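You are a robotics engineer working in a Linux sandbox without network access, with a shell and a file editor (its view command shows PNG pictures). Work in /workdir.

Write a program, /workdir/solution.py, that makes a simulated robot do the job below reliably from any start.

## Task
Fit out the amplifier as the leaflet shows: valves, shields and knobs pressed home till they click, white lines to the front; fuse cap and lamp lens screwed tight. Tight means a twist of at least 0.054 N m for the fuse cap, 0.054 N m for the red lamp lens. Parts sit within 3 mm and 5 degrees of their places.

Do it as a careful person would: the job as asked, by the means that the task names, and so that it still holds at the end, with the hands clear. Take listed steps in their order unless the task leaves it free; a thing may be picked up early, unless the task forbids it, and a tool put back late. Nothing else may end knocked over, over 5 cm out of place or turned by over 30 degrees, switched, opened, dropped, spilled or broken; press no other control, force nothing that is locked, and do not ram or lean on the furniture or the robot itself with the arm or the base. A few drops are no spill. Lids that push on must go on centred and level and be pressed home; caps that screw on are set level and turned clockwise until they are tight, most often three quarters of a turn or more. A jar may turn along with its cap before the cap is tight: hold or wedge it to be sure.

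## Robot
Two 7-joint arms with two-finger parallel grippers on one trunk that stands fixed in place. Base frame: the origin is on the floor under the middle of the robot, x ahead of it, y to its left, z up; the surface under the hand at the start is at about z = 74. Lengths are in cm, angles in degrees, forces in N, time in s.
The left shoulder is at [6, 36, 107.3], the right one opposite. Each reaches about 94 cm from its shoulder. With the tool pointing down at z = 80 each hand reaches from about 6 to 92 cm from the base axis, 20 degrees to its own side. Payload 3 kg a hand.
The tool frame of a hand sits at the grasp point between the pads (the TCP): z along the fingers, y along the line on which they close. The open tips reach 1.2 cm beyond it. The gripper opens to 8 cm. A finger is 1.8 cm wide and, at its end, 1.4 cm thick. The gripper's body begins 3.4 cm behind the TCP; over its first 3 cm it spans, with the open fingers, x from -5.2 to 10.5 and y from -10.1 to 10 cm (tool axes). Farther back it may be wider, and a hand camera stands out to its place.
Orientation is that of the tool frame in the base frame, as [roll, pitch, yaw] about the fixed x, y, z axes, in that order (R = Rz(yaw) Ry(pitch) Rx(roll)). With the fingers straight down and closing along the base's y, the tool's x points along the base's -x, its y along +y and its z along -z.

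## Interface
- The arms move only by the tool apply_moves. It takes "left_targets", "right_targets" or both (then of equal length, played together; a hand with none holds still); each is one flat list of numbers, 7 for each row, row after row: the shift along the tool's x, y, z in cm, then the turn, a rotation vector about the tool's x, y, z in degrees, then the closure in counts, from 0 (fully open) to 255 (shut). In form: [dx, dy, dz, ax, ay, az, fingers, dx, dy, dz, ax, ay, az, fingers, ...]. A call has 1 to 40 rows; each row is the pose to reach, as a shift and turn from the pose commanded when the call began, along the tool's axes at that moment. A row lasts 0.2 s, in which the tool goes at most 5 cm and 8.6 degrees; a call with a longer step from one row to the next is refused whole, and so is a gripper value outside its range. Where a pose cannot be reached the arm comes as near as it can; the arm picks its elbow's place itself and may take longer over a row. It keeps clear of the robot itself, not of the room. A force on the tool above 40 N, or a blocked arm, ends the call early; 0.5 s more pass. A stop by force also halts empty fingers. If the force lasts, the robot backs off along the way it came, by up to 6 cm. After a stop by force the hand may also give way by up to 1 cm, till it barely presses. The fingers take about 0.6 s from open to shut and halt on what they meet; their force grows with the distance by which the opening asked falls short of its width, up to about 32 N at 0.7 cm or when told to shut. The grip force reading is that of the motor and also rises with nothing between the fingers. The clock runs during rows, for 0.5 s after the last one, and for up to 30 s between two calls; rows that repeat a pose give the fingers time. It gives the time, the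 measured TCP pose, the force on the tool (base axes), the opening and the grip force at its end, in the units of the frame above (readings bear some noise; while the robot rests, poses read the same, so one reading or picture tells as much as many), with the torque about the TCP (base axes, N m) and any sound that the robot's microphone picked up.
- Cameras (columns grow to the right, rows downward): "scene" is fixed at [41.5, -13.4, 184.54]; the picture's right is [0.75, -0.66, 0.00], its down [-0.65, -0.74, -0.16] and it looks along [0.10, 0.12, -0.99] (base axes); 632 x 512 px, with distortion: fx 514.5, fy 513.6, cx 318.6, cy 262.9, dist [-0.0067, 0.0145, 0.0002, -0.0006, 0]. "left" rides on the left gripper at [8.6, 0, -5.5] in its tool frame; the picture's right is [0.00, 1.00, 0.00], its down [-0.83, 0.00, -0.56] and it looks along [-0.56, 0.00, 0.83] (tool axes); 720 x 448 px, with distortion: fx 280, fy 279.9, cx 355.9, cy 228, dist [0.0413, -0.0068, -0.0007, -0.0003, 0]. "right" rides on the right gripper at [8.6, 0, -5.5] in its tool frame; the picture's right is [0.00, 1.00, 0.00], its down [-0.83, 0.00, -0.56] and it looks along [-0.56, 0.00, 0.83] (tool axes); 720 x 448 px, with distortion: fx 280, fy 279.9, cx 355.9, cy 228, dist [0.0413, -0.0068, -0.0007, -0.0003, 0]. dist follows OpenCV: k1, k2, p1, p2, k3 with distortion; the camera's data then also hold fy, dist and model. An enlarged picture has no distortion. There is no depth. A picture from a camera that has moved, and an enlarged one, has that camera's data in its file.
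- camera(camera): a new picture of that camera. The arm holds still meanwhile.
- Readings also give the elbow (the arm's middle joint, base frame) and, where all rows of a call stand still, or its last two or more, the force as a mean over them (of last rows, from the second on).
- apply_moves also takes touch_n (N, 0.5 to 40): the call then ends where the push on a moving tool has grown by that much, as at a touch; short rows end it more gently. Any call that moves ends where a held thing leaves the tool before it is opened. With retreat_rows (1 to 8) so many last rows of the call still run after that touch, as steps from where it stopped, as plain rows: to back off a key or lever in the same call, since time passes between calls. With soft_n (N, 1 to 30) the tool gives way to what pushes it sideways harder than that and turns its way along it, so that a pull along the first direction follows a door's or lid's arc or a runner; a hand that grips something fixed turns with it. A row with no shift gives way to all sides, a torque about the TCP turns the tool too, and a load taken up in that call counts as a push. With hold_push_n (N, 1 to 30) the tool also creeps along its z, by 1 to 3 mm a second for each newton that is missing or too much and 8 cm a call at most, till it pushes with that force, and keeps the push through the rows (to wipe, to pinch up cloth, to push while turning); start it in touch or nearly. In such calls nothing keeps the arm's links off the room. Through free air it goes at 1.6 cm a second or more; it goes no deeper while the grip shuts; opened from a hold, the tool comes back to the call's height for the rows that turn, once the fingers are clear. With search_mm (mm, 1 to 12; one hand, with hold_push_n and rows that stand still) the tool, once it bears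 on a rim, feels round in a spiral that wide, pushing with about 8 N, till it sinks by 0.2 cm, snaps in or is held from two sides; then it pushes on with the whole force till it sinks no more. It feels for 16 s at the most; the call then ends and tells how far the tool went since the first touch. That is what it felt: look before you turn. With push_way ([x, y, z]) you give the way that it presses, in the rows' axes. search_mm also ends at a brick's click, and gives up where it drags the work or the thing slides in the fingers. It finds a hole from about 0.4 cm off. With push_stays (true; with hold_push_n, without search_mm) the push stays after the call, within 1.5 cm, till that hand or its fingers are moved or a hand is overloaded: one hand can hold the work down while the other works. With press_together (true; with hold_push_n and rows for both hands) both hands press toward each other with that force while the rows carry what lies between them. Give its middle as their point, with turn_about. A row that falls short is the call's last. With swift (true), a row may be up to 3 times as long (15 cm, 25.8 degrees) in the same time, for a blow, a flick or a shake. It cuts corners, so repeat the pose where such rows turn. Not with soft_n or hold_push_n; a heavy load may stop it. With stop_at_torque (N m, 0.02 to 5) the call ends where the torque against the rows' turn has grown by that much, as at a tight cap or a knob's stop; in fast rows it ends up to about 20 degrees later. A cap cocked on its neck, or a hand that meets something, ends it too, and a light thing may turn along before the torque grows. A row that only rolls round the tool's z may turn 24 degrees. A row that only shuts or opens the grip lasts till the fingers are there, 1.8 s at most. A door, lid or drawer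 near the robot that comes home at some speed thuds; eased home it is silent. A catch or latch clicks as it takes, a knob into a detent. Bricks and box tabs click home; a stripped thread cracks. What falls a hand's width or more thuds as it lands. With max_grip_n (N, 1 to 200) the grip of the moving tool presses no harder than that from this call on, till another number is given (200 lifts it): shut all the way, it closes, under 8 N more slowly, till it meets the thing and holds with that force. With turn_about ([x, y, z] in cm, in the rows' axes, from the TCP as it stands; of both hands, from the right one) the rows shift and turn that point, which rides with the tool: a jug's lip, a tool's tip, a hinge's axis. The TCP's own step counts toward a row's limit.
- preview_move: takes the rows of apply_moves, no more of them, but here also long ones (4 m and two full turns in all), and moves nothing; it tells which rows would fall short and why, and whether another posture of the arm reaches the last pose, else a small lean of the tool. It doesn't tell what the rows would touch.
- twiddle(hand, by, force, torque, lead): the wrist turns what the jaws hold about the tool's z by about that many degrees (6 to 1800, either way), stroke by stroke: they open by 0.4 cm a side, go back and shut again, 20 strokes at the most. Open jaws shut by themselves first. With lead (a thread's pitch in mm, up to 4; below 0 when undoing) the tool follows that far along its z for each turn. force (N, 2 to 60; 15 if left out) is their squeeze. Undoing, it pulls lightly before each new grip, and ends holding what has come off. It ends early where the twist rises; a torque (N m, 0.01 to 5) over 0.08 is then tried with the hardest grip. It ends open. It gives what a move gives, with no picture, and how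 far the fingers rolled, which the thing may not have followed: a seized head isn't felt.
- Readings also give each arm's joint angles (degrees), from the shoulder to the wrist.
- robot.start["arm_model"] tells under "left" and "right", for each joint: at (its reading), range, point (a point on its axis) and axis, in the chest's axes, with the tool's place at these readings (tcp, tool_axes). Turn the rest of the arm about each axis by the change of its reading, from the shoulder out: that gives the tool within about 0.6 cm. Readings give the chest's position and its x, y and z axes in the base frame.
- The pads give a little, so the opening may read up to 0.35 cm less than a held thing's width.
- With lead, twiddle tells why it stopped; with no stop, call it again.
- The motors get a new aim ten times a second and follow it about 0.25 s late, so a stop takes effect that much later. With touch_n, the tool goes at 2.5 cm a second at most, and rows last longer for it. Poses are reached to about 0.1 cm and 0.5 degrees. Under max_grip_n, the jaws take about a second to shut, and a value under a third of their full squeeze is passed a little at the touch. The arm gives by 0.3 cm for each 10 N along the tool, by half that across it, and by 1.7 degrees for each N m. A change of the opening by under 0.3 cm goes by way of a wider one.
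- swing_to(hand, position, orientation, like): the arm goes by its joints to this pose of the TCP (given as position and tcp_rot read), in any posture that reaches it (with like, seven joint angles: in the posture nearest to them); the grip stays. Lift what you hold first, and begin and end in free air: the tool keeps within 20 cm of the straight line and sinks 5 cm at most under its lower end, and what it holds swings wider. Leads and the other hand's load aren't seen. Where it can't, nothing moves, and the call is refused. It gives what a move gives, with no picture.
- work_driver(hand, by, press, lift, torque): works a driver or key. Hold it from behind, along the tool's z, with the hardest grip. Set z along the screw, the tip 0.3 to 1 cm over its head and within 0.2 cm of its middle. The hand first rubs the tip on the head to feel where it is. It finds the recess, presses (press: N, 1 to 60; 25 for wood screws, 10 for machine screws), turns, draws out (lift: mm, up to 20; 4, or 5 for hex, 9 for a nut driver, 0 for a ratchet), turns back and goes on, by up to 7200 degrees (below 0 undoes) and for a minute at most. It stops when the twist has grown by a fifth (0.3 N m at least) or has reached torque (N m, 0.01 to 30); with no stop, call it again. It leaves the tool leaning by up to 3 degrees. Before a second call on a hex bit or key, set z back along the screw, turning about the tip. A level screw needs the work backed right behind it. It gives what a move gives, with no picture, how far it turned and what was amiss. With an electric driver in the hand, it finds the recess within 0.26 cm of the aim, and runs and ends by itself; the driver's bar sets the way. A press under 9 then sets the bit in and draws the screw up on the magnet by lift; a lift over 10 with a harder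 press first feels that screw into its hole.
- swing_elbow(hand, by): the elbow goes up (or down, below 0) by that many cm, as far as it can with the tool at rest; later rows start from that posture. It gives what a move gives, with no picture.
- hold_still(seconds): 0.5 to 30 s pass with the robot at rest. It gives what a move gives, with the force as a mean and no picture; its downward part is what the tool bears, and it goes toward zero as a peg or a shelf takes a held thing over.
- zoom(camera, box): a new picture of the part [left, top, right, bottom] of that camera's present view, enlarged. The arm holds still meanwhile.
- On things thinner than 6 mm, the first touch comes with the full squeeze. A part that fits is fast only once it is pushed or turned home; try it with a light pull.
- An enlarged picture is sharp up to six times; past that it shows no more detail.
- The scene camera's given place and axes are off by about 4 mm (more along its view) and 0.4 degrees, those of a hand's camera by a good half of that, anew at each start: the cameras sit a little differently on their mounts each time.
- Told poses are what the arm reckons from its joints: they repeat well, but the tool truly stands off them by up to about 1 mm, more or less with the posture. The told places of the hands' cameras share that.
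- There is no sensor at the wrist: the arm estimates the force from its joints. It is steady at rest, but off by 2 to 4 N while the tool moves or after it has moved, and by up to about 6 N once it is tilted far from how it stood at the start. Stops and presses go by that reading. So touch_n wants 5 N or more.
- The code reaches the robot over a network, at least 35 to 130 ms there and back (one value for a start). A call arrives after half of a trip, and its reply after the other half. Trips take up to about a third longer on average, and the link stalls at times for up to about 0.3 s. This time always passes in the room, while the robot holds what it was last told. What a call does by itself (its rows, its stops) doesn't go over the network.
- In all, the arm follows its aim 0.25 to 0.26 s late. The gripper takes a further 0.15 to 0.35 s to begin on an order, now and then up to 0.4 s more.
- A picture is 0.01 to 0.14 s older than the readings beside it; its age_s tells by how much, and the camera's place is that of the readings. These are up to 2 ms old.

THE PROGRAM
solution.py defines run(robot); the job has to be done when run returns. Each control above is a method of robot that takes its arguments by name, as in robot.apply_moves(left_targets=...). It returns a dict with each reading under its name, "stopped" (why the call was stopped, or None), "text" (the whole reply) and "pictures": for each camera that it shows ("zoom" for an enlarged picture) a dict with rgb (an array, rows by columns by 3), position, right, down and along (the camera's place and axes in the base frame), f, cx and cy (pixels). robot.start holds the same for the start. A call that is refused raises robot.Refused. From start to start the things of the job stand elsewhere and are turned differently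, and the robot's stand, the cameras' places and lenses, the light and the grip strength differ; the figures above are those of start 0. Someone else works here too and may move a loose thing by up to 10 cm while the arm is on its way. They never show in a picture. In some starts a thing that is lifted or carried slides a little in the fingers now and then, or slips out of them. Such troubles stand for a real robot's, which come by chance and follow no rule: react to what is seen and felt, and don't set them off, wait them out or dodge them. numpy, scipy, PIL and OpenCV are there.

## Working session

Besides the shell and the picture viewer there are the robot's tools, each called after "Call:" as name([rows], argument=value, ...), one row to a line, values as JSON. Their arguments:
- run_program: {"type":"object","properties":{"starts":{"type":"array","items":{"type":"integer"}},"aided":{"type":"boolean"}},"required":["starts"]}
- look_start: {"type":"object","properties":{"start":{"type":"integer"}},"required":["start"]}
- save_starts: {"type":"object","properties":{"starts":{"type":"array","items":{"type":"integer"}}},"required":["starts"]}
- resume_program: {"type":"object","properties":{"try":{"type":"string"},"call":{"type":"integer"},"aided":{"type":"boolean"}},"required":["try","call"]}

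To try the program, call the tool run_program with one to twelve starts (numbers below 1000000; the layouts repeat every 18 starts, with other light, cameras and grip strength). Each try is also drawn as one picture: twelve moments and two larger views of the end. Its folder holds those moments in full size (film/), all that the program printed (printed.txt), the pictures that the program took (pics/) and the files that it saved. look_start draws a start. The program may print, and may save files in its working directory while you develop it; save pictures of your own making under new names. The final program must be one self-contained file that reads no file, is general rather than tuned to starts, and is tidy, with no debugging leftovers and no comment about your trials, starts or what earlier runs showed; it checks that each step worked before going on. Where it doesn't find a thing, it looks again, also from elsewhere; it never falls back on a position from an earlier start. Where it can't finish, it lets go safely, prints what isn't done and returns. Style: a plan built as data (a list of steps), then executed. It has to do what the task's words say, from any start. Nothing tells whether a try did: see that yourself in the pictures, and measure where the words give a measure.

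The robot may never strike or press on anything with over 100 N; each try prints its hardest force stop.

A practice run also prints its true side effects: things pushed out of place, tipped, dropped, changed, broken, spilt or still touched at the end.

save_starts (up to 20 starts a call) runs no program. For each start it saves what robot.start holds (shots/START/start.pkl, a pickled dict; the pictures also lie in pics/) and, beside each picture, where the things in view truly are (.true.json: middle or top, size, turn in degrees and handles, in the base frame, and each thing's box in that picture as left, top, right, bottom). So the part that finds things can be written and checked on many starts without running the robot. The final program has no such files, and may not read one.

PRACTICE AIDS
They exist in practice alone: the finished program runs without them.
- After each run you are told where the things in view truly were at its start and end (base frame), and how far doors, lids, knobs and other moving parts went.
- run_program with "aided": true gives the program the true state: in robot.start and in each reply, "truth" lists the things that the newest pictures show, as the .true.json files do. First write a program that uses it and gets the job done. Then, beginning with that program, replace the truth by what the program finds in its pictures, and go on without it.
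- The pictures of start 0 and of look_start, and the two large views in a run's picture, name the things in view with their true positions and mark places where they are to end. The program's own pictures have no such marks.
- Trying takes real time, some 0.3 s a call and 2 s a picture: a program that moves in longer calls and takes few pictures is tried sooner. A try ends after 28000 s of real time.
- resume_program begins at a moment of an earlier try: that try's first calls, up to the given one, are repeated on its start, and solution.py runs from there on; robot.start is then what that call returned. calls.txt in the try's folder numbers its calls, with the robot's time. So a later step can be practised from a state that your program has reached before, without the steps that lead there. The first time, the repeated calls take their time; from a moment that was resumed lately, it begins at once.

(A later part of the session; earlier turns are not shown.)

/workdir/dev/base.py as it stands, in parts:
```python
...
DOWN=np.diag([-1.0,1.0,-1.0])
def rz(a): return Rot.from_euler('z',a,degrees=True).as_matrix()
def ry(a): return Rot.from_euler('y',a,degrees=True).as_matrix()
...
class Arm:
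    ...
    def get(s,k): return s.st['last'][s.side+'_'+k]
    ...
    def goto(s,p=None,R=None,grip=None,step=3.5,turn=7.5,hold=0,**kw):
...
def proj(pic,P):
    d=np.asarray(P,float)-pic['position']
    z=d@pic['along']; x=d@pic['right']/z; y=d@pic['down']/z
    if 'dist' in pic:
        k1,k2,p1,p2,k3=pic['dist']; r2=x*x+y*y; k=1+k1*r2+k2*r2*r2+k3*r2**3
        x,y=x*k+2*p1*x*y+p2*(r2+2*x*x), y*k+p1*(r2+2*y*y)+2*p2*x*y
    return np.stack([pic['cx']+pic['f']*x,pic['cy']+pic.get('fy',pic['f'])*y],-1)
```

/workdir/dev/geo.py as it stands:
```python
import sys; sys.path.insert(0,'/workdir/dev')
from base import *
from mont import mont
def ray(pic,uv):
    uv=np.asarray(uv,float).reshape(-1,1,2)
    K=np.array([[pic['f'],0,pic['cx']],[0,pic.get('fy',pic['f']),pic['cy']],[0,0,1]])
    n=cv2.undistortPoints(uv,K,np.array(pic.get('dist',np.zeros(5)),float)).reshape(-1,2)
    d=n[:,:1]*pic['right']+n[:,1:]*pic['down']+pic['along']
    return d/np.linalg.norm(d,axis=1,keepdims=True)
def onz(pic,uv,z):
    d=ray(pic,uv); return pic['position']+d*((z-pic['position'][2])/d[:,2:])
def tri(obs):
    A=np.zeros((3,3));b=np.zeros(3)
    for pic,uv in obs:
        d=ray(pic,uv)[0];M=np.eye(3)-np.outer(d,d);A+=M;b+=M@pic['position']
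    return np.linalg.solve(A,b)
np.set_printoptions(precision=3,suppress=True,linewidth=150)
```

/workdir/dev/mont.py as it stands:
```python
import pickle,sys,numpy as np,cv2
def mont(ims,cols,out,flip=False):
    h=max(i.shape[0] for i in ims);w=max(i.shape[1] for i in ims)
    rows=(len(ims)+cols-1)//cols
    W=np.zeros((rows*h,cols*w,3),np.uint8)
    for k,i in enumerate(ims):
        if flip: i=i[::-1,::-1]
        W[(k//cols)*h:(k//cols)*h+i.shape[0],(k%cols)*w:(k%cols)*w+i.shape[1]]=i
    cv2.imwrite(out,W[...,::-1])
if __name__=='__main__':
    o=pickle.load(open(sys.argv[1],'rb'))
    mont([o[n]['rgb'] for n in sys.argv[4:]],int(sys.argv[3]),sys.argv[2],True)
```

```bash
cd /workdir && cat > dev/e4.py <<'EOF'
def run(robot):
    st={'last':robot.start}
    L=Arm(robot,'left',st);Rr=Arm(robot,'right',st)
    out={};truth={}
    def cam(name,arm,c=None):
        st['last']=robot.hold_still(seconds=0.5)
        r=robot.camera(camera=c or arm.side)
        for t in r['truth']: truth[(t['name'],tuple(t['centre']))]=t
        pic=dict(r['pictures'][c or arm.side]); pic['tcp']=arm.p; pic['R']=arm.R; out[name]=pic; return pic
    L.goto([55,35,110],ry(15)@DOWN)
    cam('L0',L)
    Rr.goto([58,-25,106],ry(20)@DOWN); cam('R0',Rr)
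    Rr.goto([78,-30,106],ry(10)@DOWN); cam('R1',Rr)
    Rr.goto([80,-18,106],rz(90)@ry(10)@DOWN); cam('R2',Rr)
    Rr.goto([62,-5,104],ry(20)@DOWN); cam('R3',Rr)
    Rr.goto([45,-45,110],DOWN)
    L.goto([64,5,104],ry(20)@DOWN); cam('L1',L)
    L.goto([45,45,110],DOWN)
    cam('S',L,'scene')
    out['truth']=list(truth.values())
    pickle.dump(out,open('out.pkl','wb'))
EOF
cat dev/base.py dev/e4.py > solution.py
```

```text
(no output)
```

Call:
run_program(starts=[0,1,2,3,4,5,6,7,8], aided=true)

```text
start 0: the program ran to its end; ended at 29 s after 22 calls; force stops 0; side effects: none; picture: runs/005_start0/film.png
truly, at the start (base frame, cm): fuse middle [56.8, 22.5, 75.9], turned -63.0 degrees; small preamp valve middle [60.6, 24.4, 77.7], turned -63.0 degrees; valve shield middle [82.2, -23.1, 76.9], turned -94.0 degrees; small preamp valve middle [66.8, 27.6, 77.7], turned -63.0 degrees; valve shield middle [72.0, -21.9, 76.9], turned -81.0 degrees; small preamp valve middle [73.0, 30.8, 77.7], turned -63.0 degrees; valve shield middle [74.5, -28.1, 76.9], turned -112.0 degrees; black power valve middle [63.0, 32.4, 79.5], turned -63.0 degrees; black power valve middle [69.3, 35.6, 79.5], turned -63.0 degrees; red rectifier valve middle [56.8, 29.2, 78.7], turned -63.0 degrees; cream knob middle [61.3, -21.5, 74.8], turned -93.0 degrees; cream knob middle [45.7, -24.3, 74.8], turned 25.0 degrees; cream knob middle [51.9, -25.1, 74.8], turned -71.0 degrees; cream knob middle [60.0, -26.4, 74.8], turned -57.0 degrees; cream knob middle [65.3, -21.7, 74.8], turned -58.0 degrees; fuse cap middle [92.6, -26.7, 75.0], turned -88.0 degrees
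truly, at the end (base frame, cm): fuse middle [56.8, 22.5, 75.9], turned -63.0 degrees; small preamp valve middle [60.6, 24.4, 77.7], turned -63.0 degrees; valve shield middle [82.2, -23.1, 76.9], turned -94.0 degrees; small preamp valve middle [66.8, 27.6, 77.7], turned -63.0 degrees; valve shield middle [72.0, -21.9, 76.9], turned -81.0 degrees; small preamp valve middle [73.0, 30.8, 77.7], turned -63.0 degrees; valve shield middle [74.5, -28.1, 76.9], turned -112.0 degrees; black power valve middle [63.0, 32.4, 79.5], turned -63.0 degrees; black power valve middle [69.3, 35.6, 79.5], turned -63.0 degrees; red rectifier valve middle [56.8, 29.2, 78.7], turned -63.0 degrees; cream knob middle [61.3, -21.5, 74.8], turned -93.0 degrees; cream knob middle [45.7, -24.3, 74.8], turned 25.0 degrees; cream knob middle [51.9, -25.1, 74.8], turned -71.0 degrees; cream knob middle [60.0, -26.4, 74.8], turned -57.0 degrees; cream knob middle [65.3, -21.7, 74.8], turned -58.0 degrees; fuse cap middle [92.6, -26.7, 75.0], turned -88.0 degrees

start 1: the program ran to its end; ended at 28 s after 22 calls; force stops 0; side effects: none; picture: runs/005_start1/film.png
truly, at the start (base frame, cm): fuse middle [62.6, 30.7, 75.9], turned -119.0 degrees; small preamp valve middle [66.3, 28.7, 77.7], turned -119.0 degrees; valve shield middle [79.1, -25.8, 76.9], turned -109.0 degrees; small preamp valve middle [72.4, 25.3, 77.7], turned -119.0 degrees; valve shield middle [71.0, -23.6, 76.9], turned 17.0 degrees; small preamp valve middle [78.5, 21.9, 77.7], turned -119.0 degrees; valve shield middle [87.2, -32.2, 76.9], turned -90.0 degrees; black power valve middle [74.3, 31.1, 79.5], turned -119.0 degrees; black power valve middle [80.4, 27.7, 79.5], turned -119.0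 degrees; red rectifier valve middle [68.1, 34.5, 78.7], turned -119.0 degrees; cream knob middle [58.8, -25.5, 74.8], turned -107.0 degrees; cream knob middle [50.8, -29.0, 74.8], turned -115.0 degrees; cream knob middle [69.8, -39.7, 74.8], turned 96.0 degrees; cream knob middle [60.3, -21.1, 74.8], turned -85.0 degrees; cream knob middle [59.9, -29.3, 74.8], turned -90.0 degrees; fuse cap middle [65.2, -31.6, 75.0], turned 70.0 degrees
truly, at the end (base frame, cm): fuse middle [62.6, 30.7, 75.9], turned -119.0 degrees; small preamp valve middle [66.3, 28.7, 77.7], turned -119.0 degrees; valve shield middle [79.1, -25.8, 76.9], turned -109.0 degrees; small preamp valve middle [72.4, 25.3, 77.7], turned -119.0 degrees; valve shield middle [71.0, -23.6, 76.9], turned 17.0 degrees; small preamp valve middle [78.5, 21.9, 77.7], turned -119.0 degrees; valve shield middle [87.2, -32.2, 76.9], turned -90.0 degrees; black power valve middle [74.3, 31.1, 79.5], turned -119.0 degrees; black power valve middle [80.4, 27.7, 79.5], turned -119.0 degrees; red rectifier valve middle [68.1, 34.5, 78.7], turned -119.0 degrees; cream knob middle [58.8, -25.5, 74.8], turned -107.0 degrees; cream knob middle [50.8, -29.0, 74.8], turned -115.0 degrees; cream knob middle [69.8, -39.7, 74.8], turned 96.0 degrees; cream knob middle [60.3, -21.1, 74.8], turned -85.0 degrees; cream knob middle [59.9, -29.3, 74.8], turned -90.0 degrees; fuse cap middle [65.2, -31.6, 75.0], turned 70.0 degrees

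start 2: the program ran to its end; ended at 28 s after 22 calls; force stops 0; side effects: none; picture: runs/005_start2/film.png
truly, at the start (base frame, cm): fuse middle [64.6, 27.6, 75.9], turned -71.0 degrees; small preamp valve middle [68.6, 28.9, 77.7], turned -71.0 degrees; valve shield middle [72.5, -18.7, 76.9], turned -107.0 degrees; small preamp valve middle [75.2, 31.2, 77.7], turned -71.0 degrees; valve shield middle [78.6, -24.0, 76.9], turned -110.0 degrees; small preamp valve middle [81.9, 33.4, 77.7], turned -71.0 degrees; valve shield middle [83.7, -32.4, 76.9], turned -88.0 degrees; black power valve middle [72.2, 36.5, 79.5], turned -71.0 degrees; black power valve middle [78.8, 38.7, 79.5], turned -71.0 degrees; red rectifier valve middle [65.5, 34.2, 78.7], turned -71.0 degrees; cream knob middle [54.2, -17.9, 74.8], turned -114.0 degrees; cream knob middle [55.1, -21.9, 74.8], turned -88.0 degrees; cream knob middle [61.9, -24.9, 74.8], turned -100.0 degrees; cream knob middle [58.6, -17.7, 74.8], turned 82.0 degrees; cream knob middle [67.9, -21.1, 74.8], turned -106.0 degrees; fuse cap middle [48.5, -11.0, 75.0], turned -121.0 degrees
truly, at the end (base frame, cm): fuse middle [64.6, 27.6, 75.9], turned -71.0 degrees; small preamp valve middle [68.6, 28.9, 77.7], turned -71.0 degrees; valve shield middle [72.5, -18.7, 76.9], turned -107.0 degrees; small preamp valve middle [75.2, 31.2, 77.7], turned -71.0 degrees; valve shield middle [78.6, -24.0, 76.9], turned -110.0 degrees; small preamp valve middle [81.9, 33.4, 77.7], turned -71.0 degrees; valve shield middle [83.7, -32.4, 76.9], turned -88.0 degrees; black power valve middle [72.2, 36.5, 79.5], turned -71.0 degrees; black power valve middle [78.8, 38.7, 79.5], turned -71.0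 degrees; red rectifier valve middle [65.5, 34.2, 78.7], turned -71.0 degrees; cream knob middle [54.2, -17.9, 74.8], turned -114.0 degrees; cream knob middle [55.1, -21.9, 74.8], turned -88.0 degrees; cream knob middle [61.9, -24.9, 74.8], turned -100.0 degrees; cream knob middle [58.6, -17.7, 74.8], turned 82.0 degrees; cream knob middle [67.9, -21.1, 74.8], turned -106.0 degrees; fuse cap middle [48.5, -11.0, 75.0], turned -121.0 degrees

start 3: the program ran to its end; ended at 28 s after 22 calls; force stops 0; side effects: none; picture: runs/005_start3/film.png
truly, at the start (base frame, cm): fuse middle [67.0, 36.3, 75.9], turned -112.0 degrees; small preamp valve middle [70.8, 34.7, 77.7], turned -112.0 degrees; valve shield middle [84.8, -16.8, 76.9], turned -90.0 degrees; small preamp valve middle [77.3, 32.1, 77.7], turned -112.0 degrees; valve shield middle [81.7, -26.9, 76.9], turned -73.0 degrees; small preamp valve middle [83.8, 29.4, 77.7], turned -112.0 degrees; valve shield middle [85.5, -32.6, 76.9], turned -115.0 degrees; black power valve middle [78.5, 38.1, 79.5], turned -112.0 degrees; black power valve middle [85.0, 35.4, 79.5], turned -112.0 degrees; red rectifier valve middle [72.0, 40.7, 78.7], turned -112.0 degrees; cream knob middle [74.3, -24.0, 74.8], turned -118.0 degrees; cream knob middle [55.1, -16.2, 74.8], turned -114.0 degrees; cream knob middle [52.9, -21.5, 74.8], turned -97.0 degrees; cream knob middle [69.0, -18.9, 74.8], turned -46.0 degrees; cream knob middle [67.6, -29.3, 74.8], turned -59.0 degrees; fuse cap middle [67.0, -24.2, 75.0], turned 111.0 degrees
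truly, at the end (base frame, cm): fuse middle [67.0, 36.3, 75.9], turned -112.0 degrees; small preamp valve middle [70.8, 34.7, 77.7], turned -112.0 degrees; valve shield middle [84.8, -16.8, 76.9], turned -90.0 degrees; small preamp valve middle [77.3, 32.1, 77.7], turned -112.0 degrees; valve shield middle [81.7, -26.9, 76.9], turned -73.0 degrees; small preamp valve middle [83.8, 29.4, 77.7], turned -112.0 degrees; valve shield middle [85.5, -32.6, 76.9], turned -115.0 degrees; black power valve middle [78.5, 38.1, 79.5], turned -112.0 degrees; black power valve middle [85.0, 35.4, 79.5], turned -112.0 degrees; red rectifier valve middle [72.0, 40.7, 78.7], turned -112.0 degrees; cream knob middle [74.3, -24.0, 74.8], turned -118.0 degrees; cream knob middle [55.1, -16.2, 74.8], turned -114.0 degrees; cream knob middle [52.9, -21.5, 74.8], turned -97.0 degrees; cream knob middle [69.0, -18.9, 74.8], turned -46.0 degrees; cream knob middle [67.6, -29.3, 74.8], turned -59.0 degrees; fuse cap middle [67.0, -24.2, 75.0], turned 111.0 degrees

start 4: the program ran to its end; ended at 29 s after 22 calls; force stops 0; side effects: none; picture: runs/005_start4/film.png
truly, at the start (base frame, cm): fuse middle [58.5, 15.5, 75.9], turned -64.0 degrees; small preamp valve middle [62.3, 17.4, 77.7], turned -64.0 degrees; valve shield middle [75.3, -27.0, 76.9], turned -113.0 degrees; small preamp valve middle [68.6, 20.4, 77.7], turned -64.0 degrees; valve shield middle [73.1, -42.2, 76.9], turned -89.0 degrees; small preamp valve middle [74.9, 23.5, 77.7], turned -64.0 degrees; valve shield middle [80.6, -40.0, 76.9], turned -67.0 degrees; black power valve middle [64.9, 25.3, 79.5], turned -64.0 degrees; black power valve middle [71.1, 28.4, 79.5], turned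 -64.0 degrees; red rectifier valve middle [58.6, 22.2, 78.7], turned -64.0 degrees; cream knob middle [55.9, -28.4, 74.8], turned -107.0 degrees; cream knob middle [74.6, -36.0, 74.8], turned -99.0 degrees; cream knob middle [52.6, -36.0, 74.8], turned -84.0 degrees; cream knob middle [78.9, -34.2, 74.8], turned -111.0 degrees; cream knob middle [66.4, -38.7, 74.8], turned -83.0 degrees; fuse cap middle [82.8, -44.7, 75.0], turned 24.0 degrees
truly, at the end (base frame, cm): fuse middle [58.5, 15.5, 75.9], turned -64.0 degrees; small preamp valve middle [62.3, 17.4, 77.7], turned -64.0 degrees; valve shield middle [75.3, -27.0, 76.9], turned -113.0 degrees; small preamp valve middle [68.6, 20.4, 77.7], turned -64.0 degrees; valve shield middle [73.1, -42.2, 76.9], turned -89.0 degrees; small preamp valve middle [74.9, 23.5, 77.7], turned -64.0 degrees; valve shield middle [80.6, -40.0, 76.9], turned -67.0 degrees; black power valve middle [64.9, 25.3, 79.5], turned -64.0 degrees; black power valve middle [71.1, 28.4, 79.5], turned -64.0 degrees; red rectifier valve middle [58.6, 22.2, 78.7], turned -64.0 degrees; cream knob middle [55.9, -28.4, 74.8], turned -107.0 degrees; cream knob middle [74.6, -36.0, 74.8], turned -99.0 degrees; cream knob middle [52.6, -36.0, 74.8], turned -84.0 degrees; cream knob middle [78.9, -34.2, 74.8], turned -111.0 degrees; cream knob middle [66.4, -38.7, 74.8], turned -83.0 degrees; fuse cap middle [82.8, -44.7, 75.0], turned 24.0 degrees

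start 5: the program ran to its end; ended at 27 s after 22 calls; force stops 0; side effects: none; picture: runs/005_start5/film.png
truly, at the start (base frame, cm): fuse middle [54.7, 28.2, 75.9], turned -60.0 degrees; small preamp valve middle [58.3, 30.3, 77.7], turned -60.0 degrees; valve shield middle [77.9, -21.0, 76.9], turned -99.0 degrees; small preamp valve middle [64.4, 33.8, 77.7], turned -60.0 degrees; valve shield middle [71.9, -24.9, 76.9], turned -124.0 degrees; small preamp valve middle [70.5, 37.3, 77.7], turned -60.0 degrees; valve shield middle [79.7, -31.5, 76.9], turned -88.0 degrees; black power valve middle [60.4, 38.4, 79.5], turned -60.0 degrees; black power valve middle [66.4, 41.9, 79.5], turned -60.0 degrees; red rectifier valve middle [54.3, 34.9, 78.7], turned -60.0 degrees; cream knob middle [46.5, -8.0, 74.8], turned -127.0 degrees; cream knob middle [49.7, -24.1, 74.8], turned -89.0 degrees; cream knob middle [66.8, -32.8, 74.8], turned -121.0 degrees; cream knob middle [62.5, -18.4, 74.8], turned 17.0 degrees; cream knob middle [65.0, -26.7, 74.8], turned -116.0 degrees; fuse cap middle [71.3, -15.8, 75.0], turned 67.0 degrees
truly, at the end (base frame, cm): fuse middle [54.7, 28.2, 75.9], turned -60.0 degrees; small preamp valve middle [58.3, 30.3, 77.7], turned -60.0 degrees; valve shield middle [77.9, -21.0, 76.9], turned -99.0 degrees; small preamp valve middle [64.4, 33.8, 77.7], turned -60.0 degrees; valve shield middle [71.9, -24.9, 76.9], turned -124.0 degrees; small preamp valve middle [70.5, 37.3, 77.7], turned -60.0 degrees; valve shield middle [79.7, -31.5, 76.9], turned -88.0 degrees; black power valve middle [60.4, 38.4, 79.5], turned -60.0 degrees; black power valve middle [66.4, 41.9, 79.5], turned -60.0 degrees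; red rectifier valve middle [54.3, 34.9, 78.7], turned -60.0 degrees; cream knob middle [46.5, -8.0, 74.8], turned -127.0 degrees; cream knob middle [49.7, -24.1, 74.8], turned -89.0 degrees; cream knob middle [66.8, -32.8, 74.8], turned -121.0 degrees; cream knob middle [62.5, -18.4, 74.8], turned 17.0 degrees; cream knob middle [65.0, -26.7, 74.8], turned -116.0 degrees; fuse cap middle [71.3, -15.8, 75.0], turned 67.0 degrees

start 6: the program ran to its end; ended at 31 s after 22 calls; force stops 0; side effects: none; picture: runs/005_start6/film.png
truly, at the start (base frame, cm): fuse middle [57.9, 26.5, 75.9], turned -77.0 degrees; small preamp valve middle [62.0, 27.4, 77.7], turned -77.0 degrees; valve shield middle [84.6, -26.4, 76.9], turned -76.0 degrees; small preamp valve middle [68.8, 29.0, 77.7], turned -77.0 degrees; valve shield middle [70.2, -33.5, 76.9], turned -102.0 degrees; small preamp valve middle [75.7, 30.5, 77.7], turned -77.0 degrees; valve shield middle [85.4, -31.8, 76.9], turned -147.0 degrees; black power valve middle [66.4, 34.6, 79.5], turned -77.0 degrees; black power valve middle [73.2, 36.1, 79.5], turned -77.0 degrees; red rectifier valve middle [59.5, 33.0, 78.7], turned -77.0 degrees; cream knob middle [51.9, -21.6, 74.8], turned -115.0 degrees; cream knob middle [47.6, -18.6, 74.8], turned -76.0 degrees; cream knob middle [49.1, -31.1, 74.8], turned -89.0 degrees; cream knob middle [59.0, -25.3, 74.8], turned -111.0 degrees; cream knob middle [73.3, -20.8, 74.8], turned -3.0 degrees; fuse cap middle [54.3, -33.2, 75.0], turned 79.0 degrees
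truly, at the end (base frame, cm): fuse middle [57.9, 26.5, 75.9], turned -77.0 degrees; small preamp valve middle [62.0, 27.4, 77.7], turned -77.0 degrees; valve shield middle [84.6, -26.4, 76.9], turned -76.0 degrees; small preamp valve middle [68.8, 29.0, 77.7], turned -77.0 degrees; valve shield middle [70.2, -33.5, 76.9], turned -102.0 degrees; small preamp valve middle [75.7, 30.5, 77.7], turned -77.0 degrees; valve shield middle [85.4, -31.8, 76.9], turned -147.0 degrees; black power valve middle [66.4, 34.6, 79.5], turned -77.0 degrees; black power valve middle [73.2, 36.1, 79.5], turned -77.0 degrees; red rectifier valve middle [59.5, 33.0, 78.7], turned -77.0 degrees; cream knob middle [51.9, -21.6, 74.8], turned -115.0 degrees; cream knob middle [47.6, -18.6, 74.8], turned -76.0 degrees; cream knob middle [49.1, -31.1, 74.8], turned -89.0 degrees; cream knob middle [59.0, -25.3, 74.8], turned -111.0 degrees; cream knob middle [73.3, -20.8, 74.8], turned -3.0 degrees; fuse cap middle [54.3, -33.2, 75.0], turned 79.0 degrees

start 7: the program ran to its end; ended at 29 s after 22 calls; force stops 0; side effects: none; picture: runs/005_start7/film.png
truly, at the start (base frame, cm): fuse middle [61.5, 22.4, 75.9], turned -91.0 degrees; small preamp valve middle [65.7, 22.4, 77.7], turned -91.0 degrees; valve shield middle [74.9, -25.0, 76.9], turned -73.0 degrees; small preamp valve middle [72.7, 22.2, 77.7], turned -91.0 degrees; valve shield middle [80.7, -20.0, 76.9], turned -105.0 degrees; small preamp valve middle [79.7, 22.1, 77.7], turned -91.0 degrees; valve shield middle [72.0, -30.1, 76.9], turned -101.0 degrees; black power valve middle [71.7, 28.2, 79.5], turned -91.0 degrees; black power valve middle [78.7, 28.1, 79.5], turned -91.0 degrees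; red rectifier valve middle [64.7, 28.4, 78.7], turned -91.0 degrees; cream knob middle [50.1, -11.3, 74.8], turned -121.0 degrees; cream knob middle [54.7, -33.8, 74.8], turned -118.0 degrees; cream knob middle [59.7, -34.3, 74.8], turned -84.0 degrees; cream knob middle [59.7, -24.5, 74.8], turned -144.0 degrees; cream knob middle [67.4, -29.8, 74.8], turned 18.0 degrees; fuse cap middle [83.1, -31.5, 75.0], turned -87.0 degrees
truly, at the end (base frame, cm): fuse middle [61.5, 22.4, 75.9], turned -91.0 degrees; small preamp valve middle [65.7, 22.4, 77.7], turned -91.0 degrees; valve shield middle [74.9, -25.0, 76.9], turned -73.0 degrees; small preamp valve middle [72.7, 22.2, 77.7], turned -91.0 degrees; valve shield middle [80.7, -20.0, 76.9], turned -105.0 degrees; small preamp valve middle [79.7, 22.1, 77.7], turned -91.0 degrees; valve shield middle [72.0, -30.1, 76.9], turned -101.0 degrees; black power valve middle [71.7, 28.2, 79.5], turned -91.0 degrees; black power valve middle [78.7, 28.1, 79.5], turned -91.0 degrees; red rectifier valve middle [64.7, 28.4, 78.7], turned -91.0 degrees; cream knob middle [50.1, -11.3, 74.8], turned -121.0 degrees; cream knob middle [54.7, -33.8, 74.8], turned -118.0 degrees; cream knob middle [59.7, -34.3, 74.8], turned -84.0 degrees; cream knob middle [59.7, -24.5, 74.8], turned -144.0 degrees; cream knob middle [67.4, -29.8, 74.8], turned 18.0 degrees; fuse cap middle [83.1, -31.5, 75.0], turned -87.0 degrees

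start 8: the program ran to its end; ended at 28 s after 22 calls; force stops 0; side effects: none; picture: runs/005_start8/film.png
truly, at the start (base frame, cm): fuse middle [62.8, 34.9, 75.9], turned -91.0 degrees; small preamp valve middle [67.0, 34.9, 77.7], turned -91.0 degrees; valve shield middle [79.2, -15.0, 76.9], turned -59.0 degrees; small preamp valve middle [74.0, 34.8, 77.7], turned -91.0 degrees; valve shield middle [88.7, -20.2, 76.9], turned -114.0 degrees; small preamp valve middle [81.0, 34.7, 77.7], turned -91.0 degrees; valve shield middle [79.1, -30.8, 76.9], turned -86.0 degrees; black power valve middle [72.9, 40.8, 79.5], turned -91.0 degrees; black power valve middle [79.9, 40.7, 79.5], turned -91.0 degrees; red rectifier valve middle [65.9, 40.9, 78.7], turned -91.0 degrees; cream knob middle [69.3, -12.5, 74.8], turned -67.0 degrees; cream knob middle [50.0, -12.7, 74.8], turned 121.0 degrees; cream knob middle [57.6, -25.2, 74.8], turned -80.0 degrees; cream knob middle [60.1, -14.3, 74.8], turned -97.0 degrees; cream knob middle [79.2, -23.3, 74.8], turned 108.0 degrees; fuse cap middle [88.1, -27.1, 75.0], turned -54.0 degrees
truly, at the end (base frame, cm): fuse middle [62.8, 34.9, 75.9], turned -91.0 degrees; small preamp valve middle [67.0, 34.9, 77.7], turned -91.0 degrees; valve shield middle [79.2, -15.0, 76.9], turned -59.0 degrees; small preamp valve middle [74.0, 34.8, 77.7], turned -91.0 degrees; valve shield middle [88.7, -20.2, 76.9], turned -114.0 degrees; small preamp valve middle [81.0, 34.7, 77.7], turned -91.0 degrees; valve shield middle [79.1, -30.8, 76.9], turned -86.0 degrees; black power valve middle [72.9, 40.8, 79.5], turned -91.0 degrees; black power valve middle [79.9, 40.7, 79.5], turned -91.0 degrees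; red rectifier valve middle [65.9, 40.9, 78.7], turned -91.0 degrees; cream knob middle [69.3, -12.5, 74.8], turned -67.0 degrees; cream knob middle [50.0, -12.7, 74.8], turned 121.0 degrees; cream knob middle [57.6, -25.2, 74.8], turned -80.0 degrees; cream knob middle [60.1, -14.3, 74.8], turned -97.0 degrees; cream knob middle [79.2, -23.3, 74.8], turned 108.0 degrees; fuse cap middle [88.1, -27.1, 75.0], turned -54.0 degrees
```

Call:
run_program(starts=[9,10,11,12,13,14,15,16,17], aided=true)

```text
start 9: the program ran to its end; ended at 30 s after 22 calls; force stops 0; side effects: none; picture: runs/006_start9/film.png
truly, at the start (base frame, cm): fuse middle [57.9, 43.3, 75.9], turned -119.0 degrees; small preamp valve middle [61.6, 41.3, 77.7], turned -119.0 degrees; valve shield middle [77.6, -11.8, 76.9], turned -127.0 degrees; small preamp valve middle [67.7, 37.9, 77.7], turned -119.0 degrees; valve shield middle [77.6, -17.6, 76.9], turned -78.0 degrees; small preamp valve middle [73.9, 34.6, 77.7], turned -119.0 degrees; valve shield middle [78.1, -29.8, 76.9], turned -97.0 degrees; black power valve middle [69.5, 43.8, 79.5], turned -119.0 degrees; black power valve middle [75.7, 40.4, 79.5], turned -119.0 degrees; red rectifier valve middle [63.4, 47.1, 78.7], turned -119.0 degrees; cream knob middle [47.2, -8.7, 74.8], turned -77.0 degrees; cream knob middle [56.0, -14.7, 74.8], turned -118.0 degrees; cream knob middle [71.5, -21.7, 74.8], turned -54.0 degrees; cream knob middle [69.6, -11.2, 74.8], turned -149.0 degrees; cream knob middle [65.3, -25.0, 74.8], turned -119.0 degrees; fuse cap middle [47.2, -1.4, 75.0], turned 68.0 degrees
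truly, at the end (base frame, cm): fuse middle [57.9, 43.3, 75.9], turned -119.0 degrees; small preamp valve middle [61.6, 41.3, 77.7], turned -119.0 degrees; valve shield middle [77.6, -11.8, 76.9], turned -127.0 degrees; small preamp valve middle [67.7, 37.9, 77.7], turned -119.0 degrees; valve shield middle [77.6, -17.6, 76.9], turned -78.0 degrees; small preamp valve middle [73.9, 34.6, 77.7], turned -119.0 degrees; valve shield middle [78.1, -29.8, 76.9], turned -97.0 degrees; black power valve middle [69.5, 43.8, 79.5], turned -119.0 degrees; black power valve middle [75.7, 40.4, 79.5], turned -119.0 degrees; red rectifier valve middle [63.4, 47.1, 78.7], turned -119.0 degrees; cream knob middle [47.2, -8.7, 74.8], turned -77.0 degrees; cream knob middle [56.0, -14.7, 74.8], turned -118.0 degrees; cream knob middle [71.5, -21.7, 74.8], turned -54.0 degrees; cream knob middle [69.6, -11.2, 74.8], turned -149.0 degrees; cream knob middle [65.3, -25.0, 74.8], turned -119.0 degrees; fuse cap middle [47.2, -1.4, 75.0], turned 68.0 degrees

start 10: the program ran to its end; ended at 30 s after 22 calls; force stops 0; side effects: none; picture: runs/006_start10/film.png
truly, at the start (base frame, cm): fuse middle [67.6, 27.6, 75.9], turned -79.0 degrees; small preamp valve middle [71.7, 28.4, 77.7], turned -79.0 degrees; valve shield middle [77.9, -19.3, 76.9], turned -111.0 degrees; small preamp valve middle [78.6, 29.7, 77.7], turned -79.0 degrees; valve shield middle [75.3, -28.9, 76.9], turned -70.0 degrees; small preamp valve middle [85.5, 30.9, 77.7], turned -79.0 degrees; valve shield middle [82.3, -29.5, 76.9], turned -104.0 degrees; black power valve middle [76.3, 35.3, 79.5], turned -79.0 degrees; black power valve middle [83.2, 36.6, 79.5], turned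 -79.0 degrees; red rectifier valve middle [69.4, 34.1, 78.7], turned -79.0 degrees; cream knob middle [60.1, -20.9, 74.8], turned -92.0 degrees; cream knob middle [62.1, -27.3, 74.8], turned -74.0 degrees; cream knob middle [69.2, -33.4, 74.8], turned -121.0 degrees; cream knob middle [67.6, -17.2, 74.8], turned -67.0 degrees; cream knob middle [70.4, -24.9, 74.8], turned -119.0 degrees; fuse cap middle [84.2, -35.1, 75.0], turned 160.0 degrees
truly, at the end (base frame, cm): fuse middle [67.6, 27.6, 75.9], turned -79.0 degrees; small preamp valve middle [71.7, 28.4, 77.7], turned -79.0 degrees; valve shield middle [77.9, -19.3, 76.9], turned -111.0 degrees; small preamp valve middle [78.6, 29.7, 77.7], turned -79.0 degrees; valve shield middle [75.3, -28.9, 76.9], turned -70.0 degrees; small preamp valve middle [85.5, 30.9, 77.7], turned -79.0 degrees; valve shield middle [82.3, -29.5, 76.9], turned -104.0 degrees; black power valve middle [76.3, 35.3, 79.5], turned -79.0 degrees; black power valve middle [83.2, 36.6, 79.5], turned -79.0 degrees; red rectifier valve middle [69.4, 34.1, 78.7], turned -79.0 degrees; cream knob middle [60.1, -20.9, 74.8], turned -92.0 degrees; cream knob middle [62.1, -27.3, 74.8], turned -74.0 degrees; cream knob middle [69.2, -33.4, 74.8], turned -121.0 degrees; cream knob middle [67.6, -17.2, 74.8], turned -67.0 degrees; cream knob middle [70.4, -24.9, 74.8], turned -119.0 degrees; fuse cap middle [84.2, -35.1, 75.0], turned 160.0 degrees

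start 11: the program ran to its end; ended at 28 s after 22 calls; force stops 0; side effects: none; picture: runs/006_start11/film.png
truly, at the start (base frame, cm): fuse middle [53.4, 32.2, 75.9], turned -121.0 degrees; small preamp valve middle [57.0, 30.0, 77.7], turned -121.0 degrees; valve shield middle [87.3, -18.3, 76.9], turned -106.0 degrees; small preamp valve middle [63.0, 26.5, 77.7], turned -121.0 degrees; valve shield middle [89.9, -25.8, 76.9], turned -95.0 degrees; small preamp valve middle [69.1, 22.9, 77.7], turned -121.0 degrees; valve shield middle [73.2, -36.8, 76.9], turned -102.0 degrees; black power valve middle [65.1, 32.2, 79.5], turned -121.0 degrees; black power valve middle [71.1, 28.6, 79.5], turned -121.0 degrees; red rectifier valve middle [59.1, 35.8, 78.7], turned -121.0 degrees; cream knob middle [60.6, -24.8, 74.8], turned -96.0 degrees; cream knob middle [53.5, -20.7, 74.8], turned -61.0 degrees; cream knob middle [58.3, -29.4, 74.8], turned -126.0 degrees; cream knob middle [76.5, -20.6, 74.8], turned -81.0 degrees; cream knob middle [71.2, -21.1, 74.8], turned -96.0 degrees; fuse cap middle [91.9, -18.6, 75.0], turned 103.0 degrees
truly, at the end (base frame, cm): fuse middle [53.4, 32.2, 75.9], turned -121.0 degrees; small preamp valve middle [57.0, 30.0, 77.7], turned -121.0 degrees; valve shield middle [87.3, -18.3, 76.9], turned -106.0 degrees; small preamp valve middle [63.0, 26.5, 77.7], turned -121.0 degrees; valve shield middle [89.9, -25.8, 76.9], turned -95.0 degrees; small preamp valve middle [69.1, 22.9, 77.7], turned -121.0 degrees; valve shield middle [73.2, -36.8, 76.9], turned -102.0 degrees; black power valve middle [65.1, 32.2, 79.5], turned -121.0 degrees; black power valve middle [71.1, 28.6, 79.5],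 turned -121.0 degrees; red rectifier valve middle [59.1, 35.8, 78.7], turned -121.0 degrees; cream knob middle [60.6, -24.8, 74.8], turned -96.0 degrees; cream knob middle [53.5, -20.7, 74.8], turned -61.0 degrees; cream knob middle [58.3, -29.4, 74.8], turned -126.0 degrees; cream knob middle [76.5, -20.6, 74.8], turned -81.0 degrees; cream knob middle [71.2, -21.1, 74.8], turned -96.0 degrees; fuse cap middle [91.9, -18.6, 75.0], turned 103.0 degrees

start 12: the program ran to its end; ended at 28 s after 22 calls; force stops 0; side effects: none; picture: runs/006_start12/film.png
truly, at the start (base frame, cm): fuse middle [51.0, 39.4, 75.9], turned -98.0 degrees; small preamp valve middle [55.2, 38.9, 77.7], turned -98.0 degrees; valve shield middle [69.7, -18.3, 76.9], turned -63.0 degrees; small preamp valve middle [62.1, 38.0, 77.7], turned -98.0 degrees; valve shield middle [88.6, -19.5, 76.9], turned -119.0 degrees; small preamp valve middle [69.1, 37.0, 77.7], turned -98.0 degrees; valve shield middle [88.7, -26.2, 76.9], turned -67.0 degrees; black power valve middle [61.7, 44.1, 79.5], turned -98.0 degrees; black power valve middle [68.7, 43.1, 79.5], turned -98.0 degrees; red rectifier valve middle [54.8, 45.0, 78.7], turned -98.0 degrees; cream knob middle [52.7, -6.0, 74.8], turned -21.0 degrees; cream knob middle [55.3, -21.0, 74.8], turned -93.0 degrees; cream knob middle [57.2, -25.3, 74.8], turned -120.0 degrees; cream knob middle [50.9, -13.3, 74.8], turned -105.0 degrees; cream knob middle [62.9, -18.4, 74.8], turned -74.0 degrees; fuse cap middle [52.0, -0.1, 75.0], turned -69.0 degrees
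truly, at the end (base frame, cm): fuse middle [51.0, 39.4, 75.9], turned -98.0 degrees; small preamp valve middle [55.2, 38.9, 77.7], turned -98.0 degrees; valve shield middle [69.7, -18.3, 76.9], turned -63.0 degrees; small preamp valve middle [62.1, 38.0, 77.7], turned -98.0 degrees; valve shield middle [88.6, -19.5, 76.9], turned -119.0 degrees; small preamp valve middle [69.1, 37.0, 77.7], turned -98.0 degrees; valve shield middle [88.7, -26.2, 76.9], turned -67.0 degrees; black power valve middle [61.7, 44.1, 79.5], turned -98.0 degrees; black power valve middle [68.7, 43.1, 79.5], turned -98.0 degrees; red rectifier valve middle [54.8, 45.0, 78.7], turned -98.0 degrees; cream knob middle [52.7, -6.0, 74.8], turned -21.0 degrees; cream knob middle [55.3, -21.0, 74.8], turned -93.0 degrees; cream knob middle [57.2, -25.3, 74.8], turned -120.0 degrees; cream knob middle [50.9, -13.3, 74.8], turned -105.0 degrees; cream knob middle [62.9, -18.4, 74.8], turned -74.0 degrees; fuse cap middle [52.0, -0.1, 75.0], turned -69.0 degrees

start 13: the program ran to its end; ended at 28 s after 22 calls; force stops 0; side effects: none; picture: runs/006_start13/film.png
truly, at the start (base frame, cm): fuse middle [57.9, 17.0, 75.9], turned -82.0 degrees; small preamp valve middle [62.1, 17.6, 77.7], turned -82.0 degrees; valve shield middle [71.4, -30.0, 76.9], turned -76.0 degrees; small preamp valve middle [69.0, 18.6, 77.7], turned -82.0 degrees; valve shield middle [81.2, -31.6, 76.9], turned -125.0 degrees; small preamp valve middle [76.0, 19.6, 77.7], turned -82.0 degrees; valve shield middle [78.1, -37.4, 76.9], turned -63.0 degrees; black power valve middle [67.0, 24.4, 79.5], turned -82.0 degrees; black power valve middle [73.9, 25.4, 79.5], turned -82.0 degrees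; red rectifier valve middle [60.1, 23.4, 78.7], turned -82.0 degrees; cream knob middle [54.5, -27.9, 74.8], turned -116.0 degrees; cream knob middle [58.8, -38.3, 74.8], turned -77.0 degrees; cream knob middle [57.9, -34.2, 74.8], turned 88.0 degrees; cream knob middle [75.8, -31.3, 74.8], turned -87.0 degrees; cream knob middle [59.6, -28.1, 74.8], turned -104.0 degrees; fuse cap middle [44.6, -19.0, 75.0], turned 39.0 degrees
truly, at the end (base frame, cm): fuse middle [57.9, 17.0, 75.9], turned -82.0 degrees; small preamp valve middle [62.1, 17.6, 77.7], turned -82.0 degrees; valve shield middle [71.4, -30.0, 76.9], turned -76.0 degrees; small preamp valve middle [69.0, 18.6, 77.7], turned -82.0 degrees; valve shield middle [81.2, -31.6, 76.9], turned -125.0 degrees; small preamp valve middle [76.0, 19.6, 77.7], turned -82.0 degrees; valve shield middle [78.1, -37.4, 76.9], turned -63.0 degrees; black power valve middle [67.0, 24.4, 79.5], turned -82.0 degrees; black power valve middle [73.9, 25.4, 79.5], turned -82.0 degrees; red rectifier valve middle [60.1, 23.4, 78.7], turned -82.0 degrees; cream knob middle [54.5, -27.9, 74.8], turned -116.0 degrees; cream knob middle [58.8, -38.3, 74.8], turned -77.0 degrees; cream knob middle [57.9, -34.2, 74.8], turned 88.0 degrees; cream knob middle [75.8, -31.3, 74.8], turned -87.0 degrees; cream knob middle [59.6, -28.1, 74.8], turned -104.0 degrees; fuse cap middle [44.6, -19.0, 75.0], turned 39.0 degrees

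start 14: the program ran to its end; ended at 29 s after 22 calls; force stops 0; side effects: none; picture: runs/006_start14/film.png
truly, at the start (base frame, cm): fuse middle [53.3, 22.5, 75.9], turned -55.0 degrees; small preamp valve middle [56.7, 24.9, 77.7], turned -55.0 degrees; valve shield middle [75.7, -22.0, 76.9], turned -76.0 degrees; small preamp valve middle [62.5, 29.0, 77.7], turned -55.0 degrees; valve shield middle [65.7, -35.8, 76.9], turned -62.0 degrees; small preamp valve middle [68.2, 33.0, 77.7], turned -55.0 degrees; valve shield middle [72.1, -32.2, 76.9], turned -72.0 degrees; black power valve middle [58.0, 33.2, 79.5], turned -55.0 degrees; black power valve middle [63.8, 37.2, 79.5], turned -55.0 degrees; red rectifier valve middle [52.3, 29.2, 78.7], turned -55.0 degrees; cream knob middle [57.5, -22.3, 74.8], turned -93.0 degrees; cream knob middle [52.8, -30.2, 74.8], turned -102.0 degrees; cream knob middle [59.5, -28.8, 74.8], turned 134.0 degrees; cream knob middle [69.8, -25.0, 74.8], turned -71.0 degrees; cream knob middle [64.9, -29.9, 74.8], turned -166.0 degrees; fuse cap middle [89.2, -20.7, 75.0], turned 159.0 degrees
truly, at the end (base frame, cm): fuse middle [53.3, 22.5, 75.9], turned -55.0 degrees; small preamp valve middle [56.7, 24.9, 77.7], turned -55.0 degrees; valve shield middle [75.7, -22.0, 76.9], turned -76.0 degrees; small preamp valve middle [62.5, 29.0, 77.7], turned -55.0 degrees; valve shield middle [65.7, -35.8, 76.9], turned -62.0 degrees; small preamp valve middle [68.2, 33.0, 77.7], turned -55.0 degrees; valve shield middle [72.1, -32.2, 76.9], turned -72.0 degrees; black power valve middle [58.0, 33.2, 79.5], turned -55.0 degrees; black power valve middle [63.8, 37.2, 79.5], turned -55.0 degrees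; red rectifier valve middle [52.3, 29.2, 78.7], turned -55.0 degrees; cream knob middle [57.5, -22.3, 74.8], turned -93.0 degrees; cream knob middle [52.8, -30.2, 74.8], turned -102.0 degrees; cream knob middle [59.5, -28.8, 74.8], turned 134.0 degrees; cream knob middle [69.8, -25.0, 74.8], turned -71.0 degrees; cream knob middle [64.9, -29.9, 74.8], turned -166.0 degrees; fuse cap middle [89.2, -20.7, 75.0], turned 159.0 degrees

start 15: the program ran to its end; ended at 27 s after 22 calls; force stops 0; side effects: none; picture: runs/006_start15/film.png
truly, at the start (base frame, cm): fuse middle [55.8, 19.1, 75.9], turned -79.0 degrees; small preamp valve middle [60.0, 19.9, 77.7], turned -79.0 degrees; valve shield middle [86.2, -29.4, 76.9], turned -68.0 degrees; small preamp valve middle [66.8, 21.2, 77.7], turned -79.0 degrees; valve shield middle [84.3, -36.9, 76.9], turned -118.0 degrees; small preamp valve middle [73.7, 22.6, 77.7], turned -79.0 degrees; valve shield middle [77.9, -30.8, 76.9], turned -127.0 degrees; black power valve middle [64.5, 26.9, 79.5], turned -79.0 degrees; black power valve middle [71.4, 28.2, 79.5], turned -79.0 degrees; red rectifier valve middle [57.6, 25.5, 78.7], turned -79.0 degrees; cream knob middle [48.9, -21.3, 74.8], turned -61.0 degrees; cream knob middle [53.4, -38.6, 74.8], turned -111.0 degrees; cream knob middle [50.2, -30.4, 74.8], turned -68.0 degrees; cream knob middle [69.8, -33.2, 74.8], turned 107.0 degrees; cream knob middle [60.2, -30.8, 74.8], turned -106.0 degrees; fuse cap middle [78.7, -37.0, 75.0], turned -2.0 degrees
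truly, at the end (base frame, cm): fuse middle [55.8, 19.1, 75.9], turned -79.0 degrees; small preamp valve middle [60.0, 19.9, 77.7], turned -79.0 degrees; valve shield middle [86.2, -29.4, 76.9], turned -68.0 degrees; small preamp valve middle [66.8, 21.2, 77.7], turned -79.0 degrees; valve shield middle [84.3, -36.9, 76.9], turned -118.0 degrees; small preamp valve middle [73.7, 22.6, 77.7], turned -79.0 degrees; valve shield middle [77.9, -30.8, 76.9], turned -127.0 degrees; black power valve middle [64.5, 26.9, 79.5], turned -79.0 degrees; black power valve middle [71.4, 28.2, 79.5], turned -79.0 degrees; red rectifier valve middle [57.6, 25.5, 78.7], turned -79.0 degrees; cream knob middle [48.9, -21.3, 74.8], turned -61.0 degrees; cream knob middle [53.4, -38.6, 74.8], turned -111.0 degrees; cream knob middle [50.2, -30.4, 74.8], turned -68.0 degrees; cream knob middle [69.8, -33.2, 74.8], turned 107.0 degrees; cream knob middle [60.2, -30.8, 74.8], turned -106.0 degrees; fuse cap middle [78.7, -37.0, 75.0], turned -2.0 degrees

start 16: the program ran to its end; ended at 28 s after 22 calls; force stops 0; side effects: none; picture: runs/006_start16/film.png
truly, at the start (base frame, cm): fuse middle [59.3, 26.4, 75.9], turned -80.0 degrees; small preamp valve middle [63.4, 27.1, 77.7], turned -80.0 degrees; valve shield middle [81.3, -13.4, 76.9], turned -94.0 degrees; small preamp valve middle [70.3, 28.3, 77.7], turned -80.0 degrees; valve shield middle [82.7, -25.3, 76.9], turned -86.0 degrees; small preamp valve middle [77.2, 29.5, 77.7], turned -80.0 degrees; valve shield middle [75.0, -38.0, 76.9], turned -82.0 degrees; black power valve middle [68.1, 34.0, 79.5], turned -80.0 degrees; black power valve middle [75.0, 35.2, 79.5], turned -80.0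 degrees; red rectifier valve middle [61.2, 32.8, 78.7], turned -80.0 degrees; cream knob middle [58.3, -21.0, 74.8], turned -97.0 degrees; cream knob middle [70.5, -36.5, 74.8], turned -109.0 degrees; cream knob middle [60.8, -39.5, 74.8], turned -94.0 degrees; cream knob middle [67.5, -21.5, 74.8], turned -71.0 degrees; cream knob middle [64.6, -29.8, 74.8], turned -49.0 degrees; fuse cap middle [82.3, -36.7, 75.0], turned -68.0 degrees
truly, at the end (base frame, cm): fuse middle [59.3, 26.4, 75.9], turned -80.0 degrees; small preamp valve middle [63.4, 27.1, 77.7], turned -80.0 degrees; valve shield middle [81.3, -13.4, 76.9], turned -94.0 degrees; small preamp valve middle [70.3, 28.3, 77.7], turned -80.0 degrees; valve shield middle [82.7, -25.3, 76.9], turned -86.0 degrees; small preamp valve middle [77.2, 29.5, 77.7], turned -80.0 degrees; valve shield middle [75.0, -38.0, 76.9], turned -82.0 degrees; black power valve middle [68.1, 34.0, 79.5], turned -80.0 degrees; black power valve middle [75.0, 35.2, 79.5], turned -80.0 degrees; red rectifier valve middle [61.2, 32.8, 78.7], turned -80.0 degrees; cream knob middle [58.3, -21.0, 74.8], turned -97.0 degrees; cream knob middle [70.5, -36.5, 74.8], turned -109.0 degrees; cream knob middle [60.8, -39.5, 74.8], turned -94.0 degrees; cream knob middle [67.5, -21.5, 74.8], turned -71.0 degrees; cream knob middle [64.6, -29.8, 74.8], turned -49.0 degrees; fuse cap middle [82.3, -36.7, 75.0], turned -68.0 degrees

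start 17: the program ran to its end; ended at 29 s after 22 calls; force stops 0; side effects: none; picture: runs/006_start17/film.png
truly, at the start (base frame, cm): fuse middle [58.2, 26.2, 75.9], turned -76.0 degrees; small preamp valve middle [62.2, 27.2, 77.7], turned -76.0 degrees; valve shield middle [80.7, -25.8, 76.9], turned 97.0 degrees; small preamp valve middle [69.0, 29.0, 77.7], turned -76.0 degrees; valve shield middle [71.4, -33.3, 76.9], turned -95.0 degrees; small preamp valve middle [75.8, 30.7, 77.7], turned -76.0 degrees; valve shield middle [69.1, -39.0, 76.9], turned -110.0 degrees; black power valve middle [66.4, 34.5, 79.5], turned -76.0 degrees; black power valve middle [73.1, 36.2, 79.5], turned -76.0 degrees; red rectifier valve middle [59.6, 32.7, 78.7], turned -76.0 degrees; cream knob middle [50.2, -14.0, 74.8], turned -113.0 degrees; cream knob middle [49.4, -30.2, 74.8], turned -33.0 degrees; cream knob middle [59.7, -27.3, 74.8], turned 7.0 degrees; cream knob middle [57.5, -22.6, 74.8], turned -120.0 degrees; cream knob middle [65.8, -30.8, 74.8], turned -85.0 degrees; fuse cap middle [83.8, -33.3, 75.0], turned 130.0 degrees
truly, at the end (base frame, cm): fuse middle [58.2, 26.2, 75.9], turned -76.0 degrees; small preamp valve middle [62.2, 27.2, 77.7], turned -76.0 degrees; valve shield middle [80.7, -25.8, 76.9], turned 97.0 degrees; small preamp valve middle [69.0, 29.0, 77.7], turned -76.0 degrees; valve shield middle [71.4, -33.3, 76.9], turned -95.0 degrees; small preamp valve middle [75.8, 30.7, 77.7], turned -76.0 degrees; valve shield middle [69.1, -39.0, 76.9], turned -110.0 degrees; black power valve middle [66.4, 34.5, 79.5], turned -76.0 degrees; black power valve middle [73.1, 36.2, 79.5], turned -76.0 degrees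; red rectifier valve middle [59.6, 32.7, 78.7], turned -76.0 degrees; cream knob middle [50.2, -14.0, 74.8], turned -113.0 degrees; cream knob middle [49.4, -30.2, 74.8], turned -33.0 degrees; cream knob middle [59.7, -27.3, 74.8], turned 7.0 degrees; cream knob middle [57.5, -22.6, 74.8], turned -120.0 degrees; cream knob middle [65.8, -30.8, 74.8], turned -85.0 degrees; fuse cap middle [83.8, -33.3, 75.0], turned 130.0 degrees
```

```bash
cd /workdir && mkdir -p survey && for d in runs/005_* runs/006_*; do s=${d##*start}; cp $d/out.pkl survey/$s.pkl; done; python3 - <<'EOF'
import sys; sys.path.insert(0,'/workdir/dev')
from geo import *
ims=[]
for s in range(18):
    o=pickle.load(open(f'/workdir/survey/{s}.pkl','rb'))
    print(s,[(t['name'][:8],t['centre'][:2]) for t in o['truth'] if t['name'] in('red lamp lens','fuse cap')], sorted({t['name'] for t in o['truth']}) if s==0 else '',[t for t in o['truth'] if 'lens' in t['name'] and s==0])
    X,Y=np.meshgrid(np.arange(100,40,-0.2),np.arange(35,-55,-0.2),indexing='ij')
    uv=proj(o['R3'],np.stack([X,Y,np.full_like(X,79.8)],-1)).astype(np.float32)
    im=cv2.remap(o['R3']['rgb'],uv[...,0],uv[...,1],cv2.INTER_LINEAR)
    for t in o['truth']:
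        c=t['centre'];col={'red lamp lens':(255,0,0),'fuse cap':(0,0,255),'cream knob':(255,255,0),'valve shield':(0,255,255)}.get(t['name'],(0,255,0))
        cv2.circle(im,(int((35-c[1])*5),int((100-c[0])*5)),5,col,2)
    cv2.putText(im,str(s),(5,290),0,0.8,(255,255,255),2)
    ims.append(im)
mont(ims,4,'/workdir/v/a.png')
EOF
```

```text
0 [('fuse cap', [92.6, -26.7]), ('red lamp', [78.2, -12.0])] ['black power valve', 'cream knob', 'fuse', 'fuse cap', 'red lamp lens', 'red rectifier valve', 'small preamp valve', 'valve shield'] [{'name': 'red lamp lens', 'centre': [78.2, -12.0, 75.0], 'size': [1.7, 1.7, 2.0], 'yaw': -75.0, 'tilt': 0, 'foot_top_z': [74.0, 76.0]}]
1 [('fuse cap', [65.2, -31.6])]  []
2 [('fuse cap', [48.5, -11.0])]  []
3 [('fuse cap', [67.0, -24.2])]  []
4 [('fuse cap', [82.8, -44.7])]  []
5 [('fuse cap', [71.3, -15.8])]  []
6 [('fuse cap', [54.3, -33.2])]  []
7 [('fuse cap', [83.1, -31.5])]  []
8 [('fuse cap', [88.1, -27.1])]  []
9 [('fuse cap', [47.2, -1.4])]  []
10 [('fuse cap', [84.2, -35.1])]  []
11 [('fuse cap', [91.9, -18.6])]  []
12 [('fuse cap', [52.0, -0.1])]  []
13 [('fuse cap', [44.6, -19.0])]  []
14 [('fuse cap', [89.2, -20.7])]  []
15 [('fuse cap', [78.7, -37.0])]  []
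16 [('fuse cap', [82.3, -36.7])]  []
17 [('fuse cap', [83.8, -33.3])]  []
```

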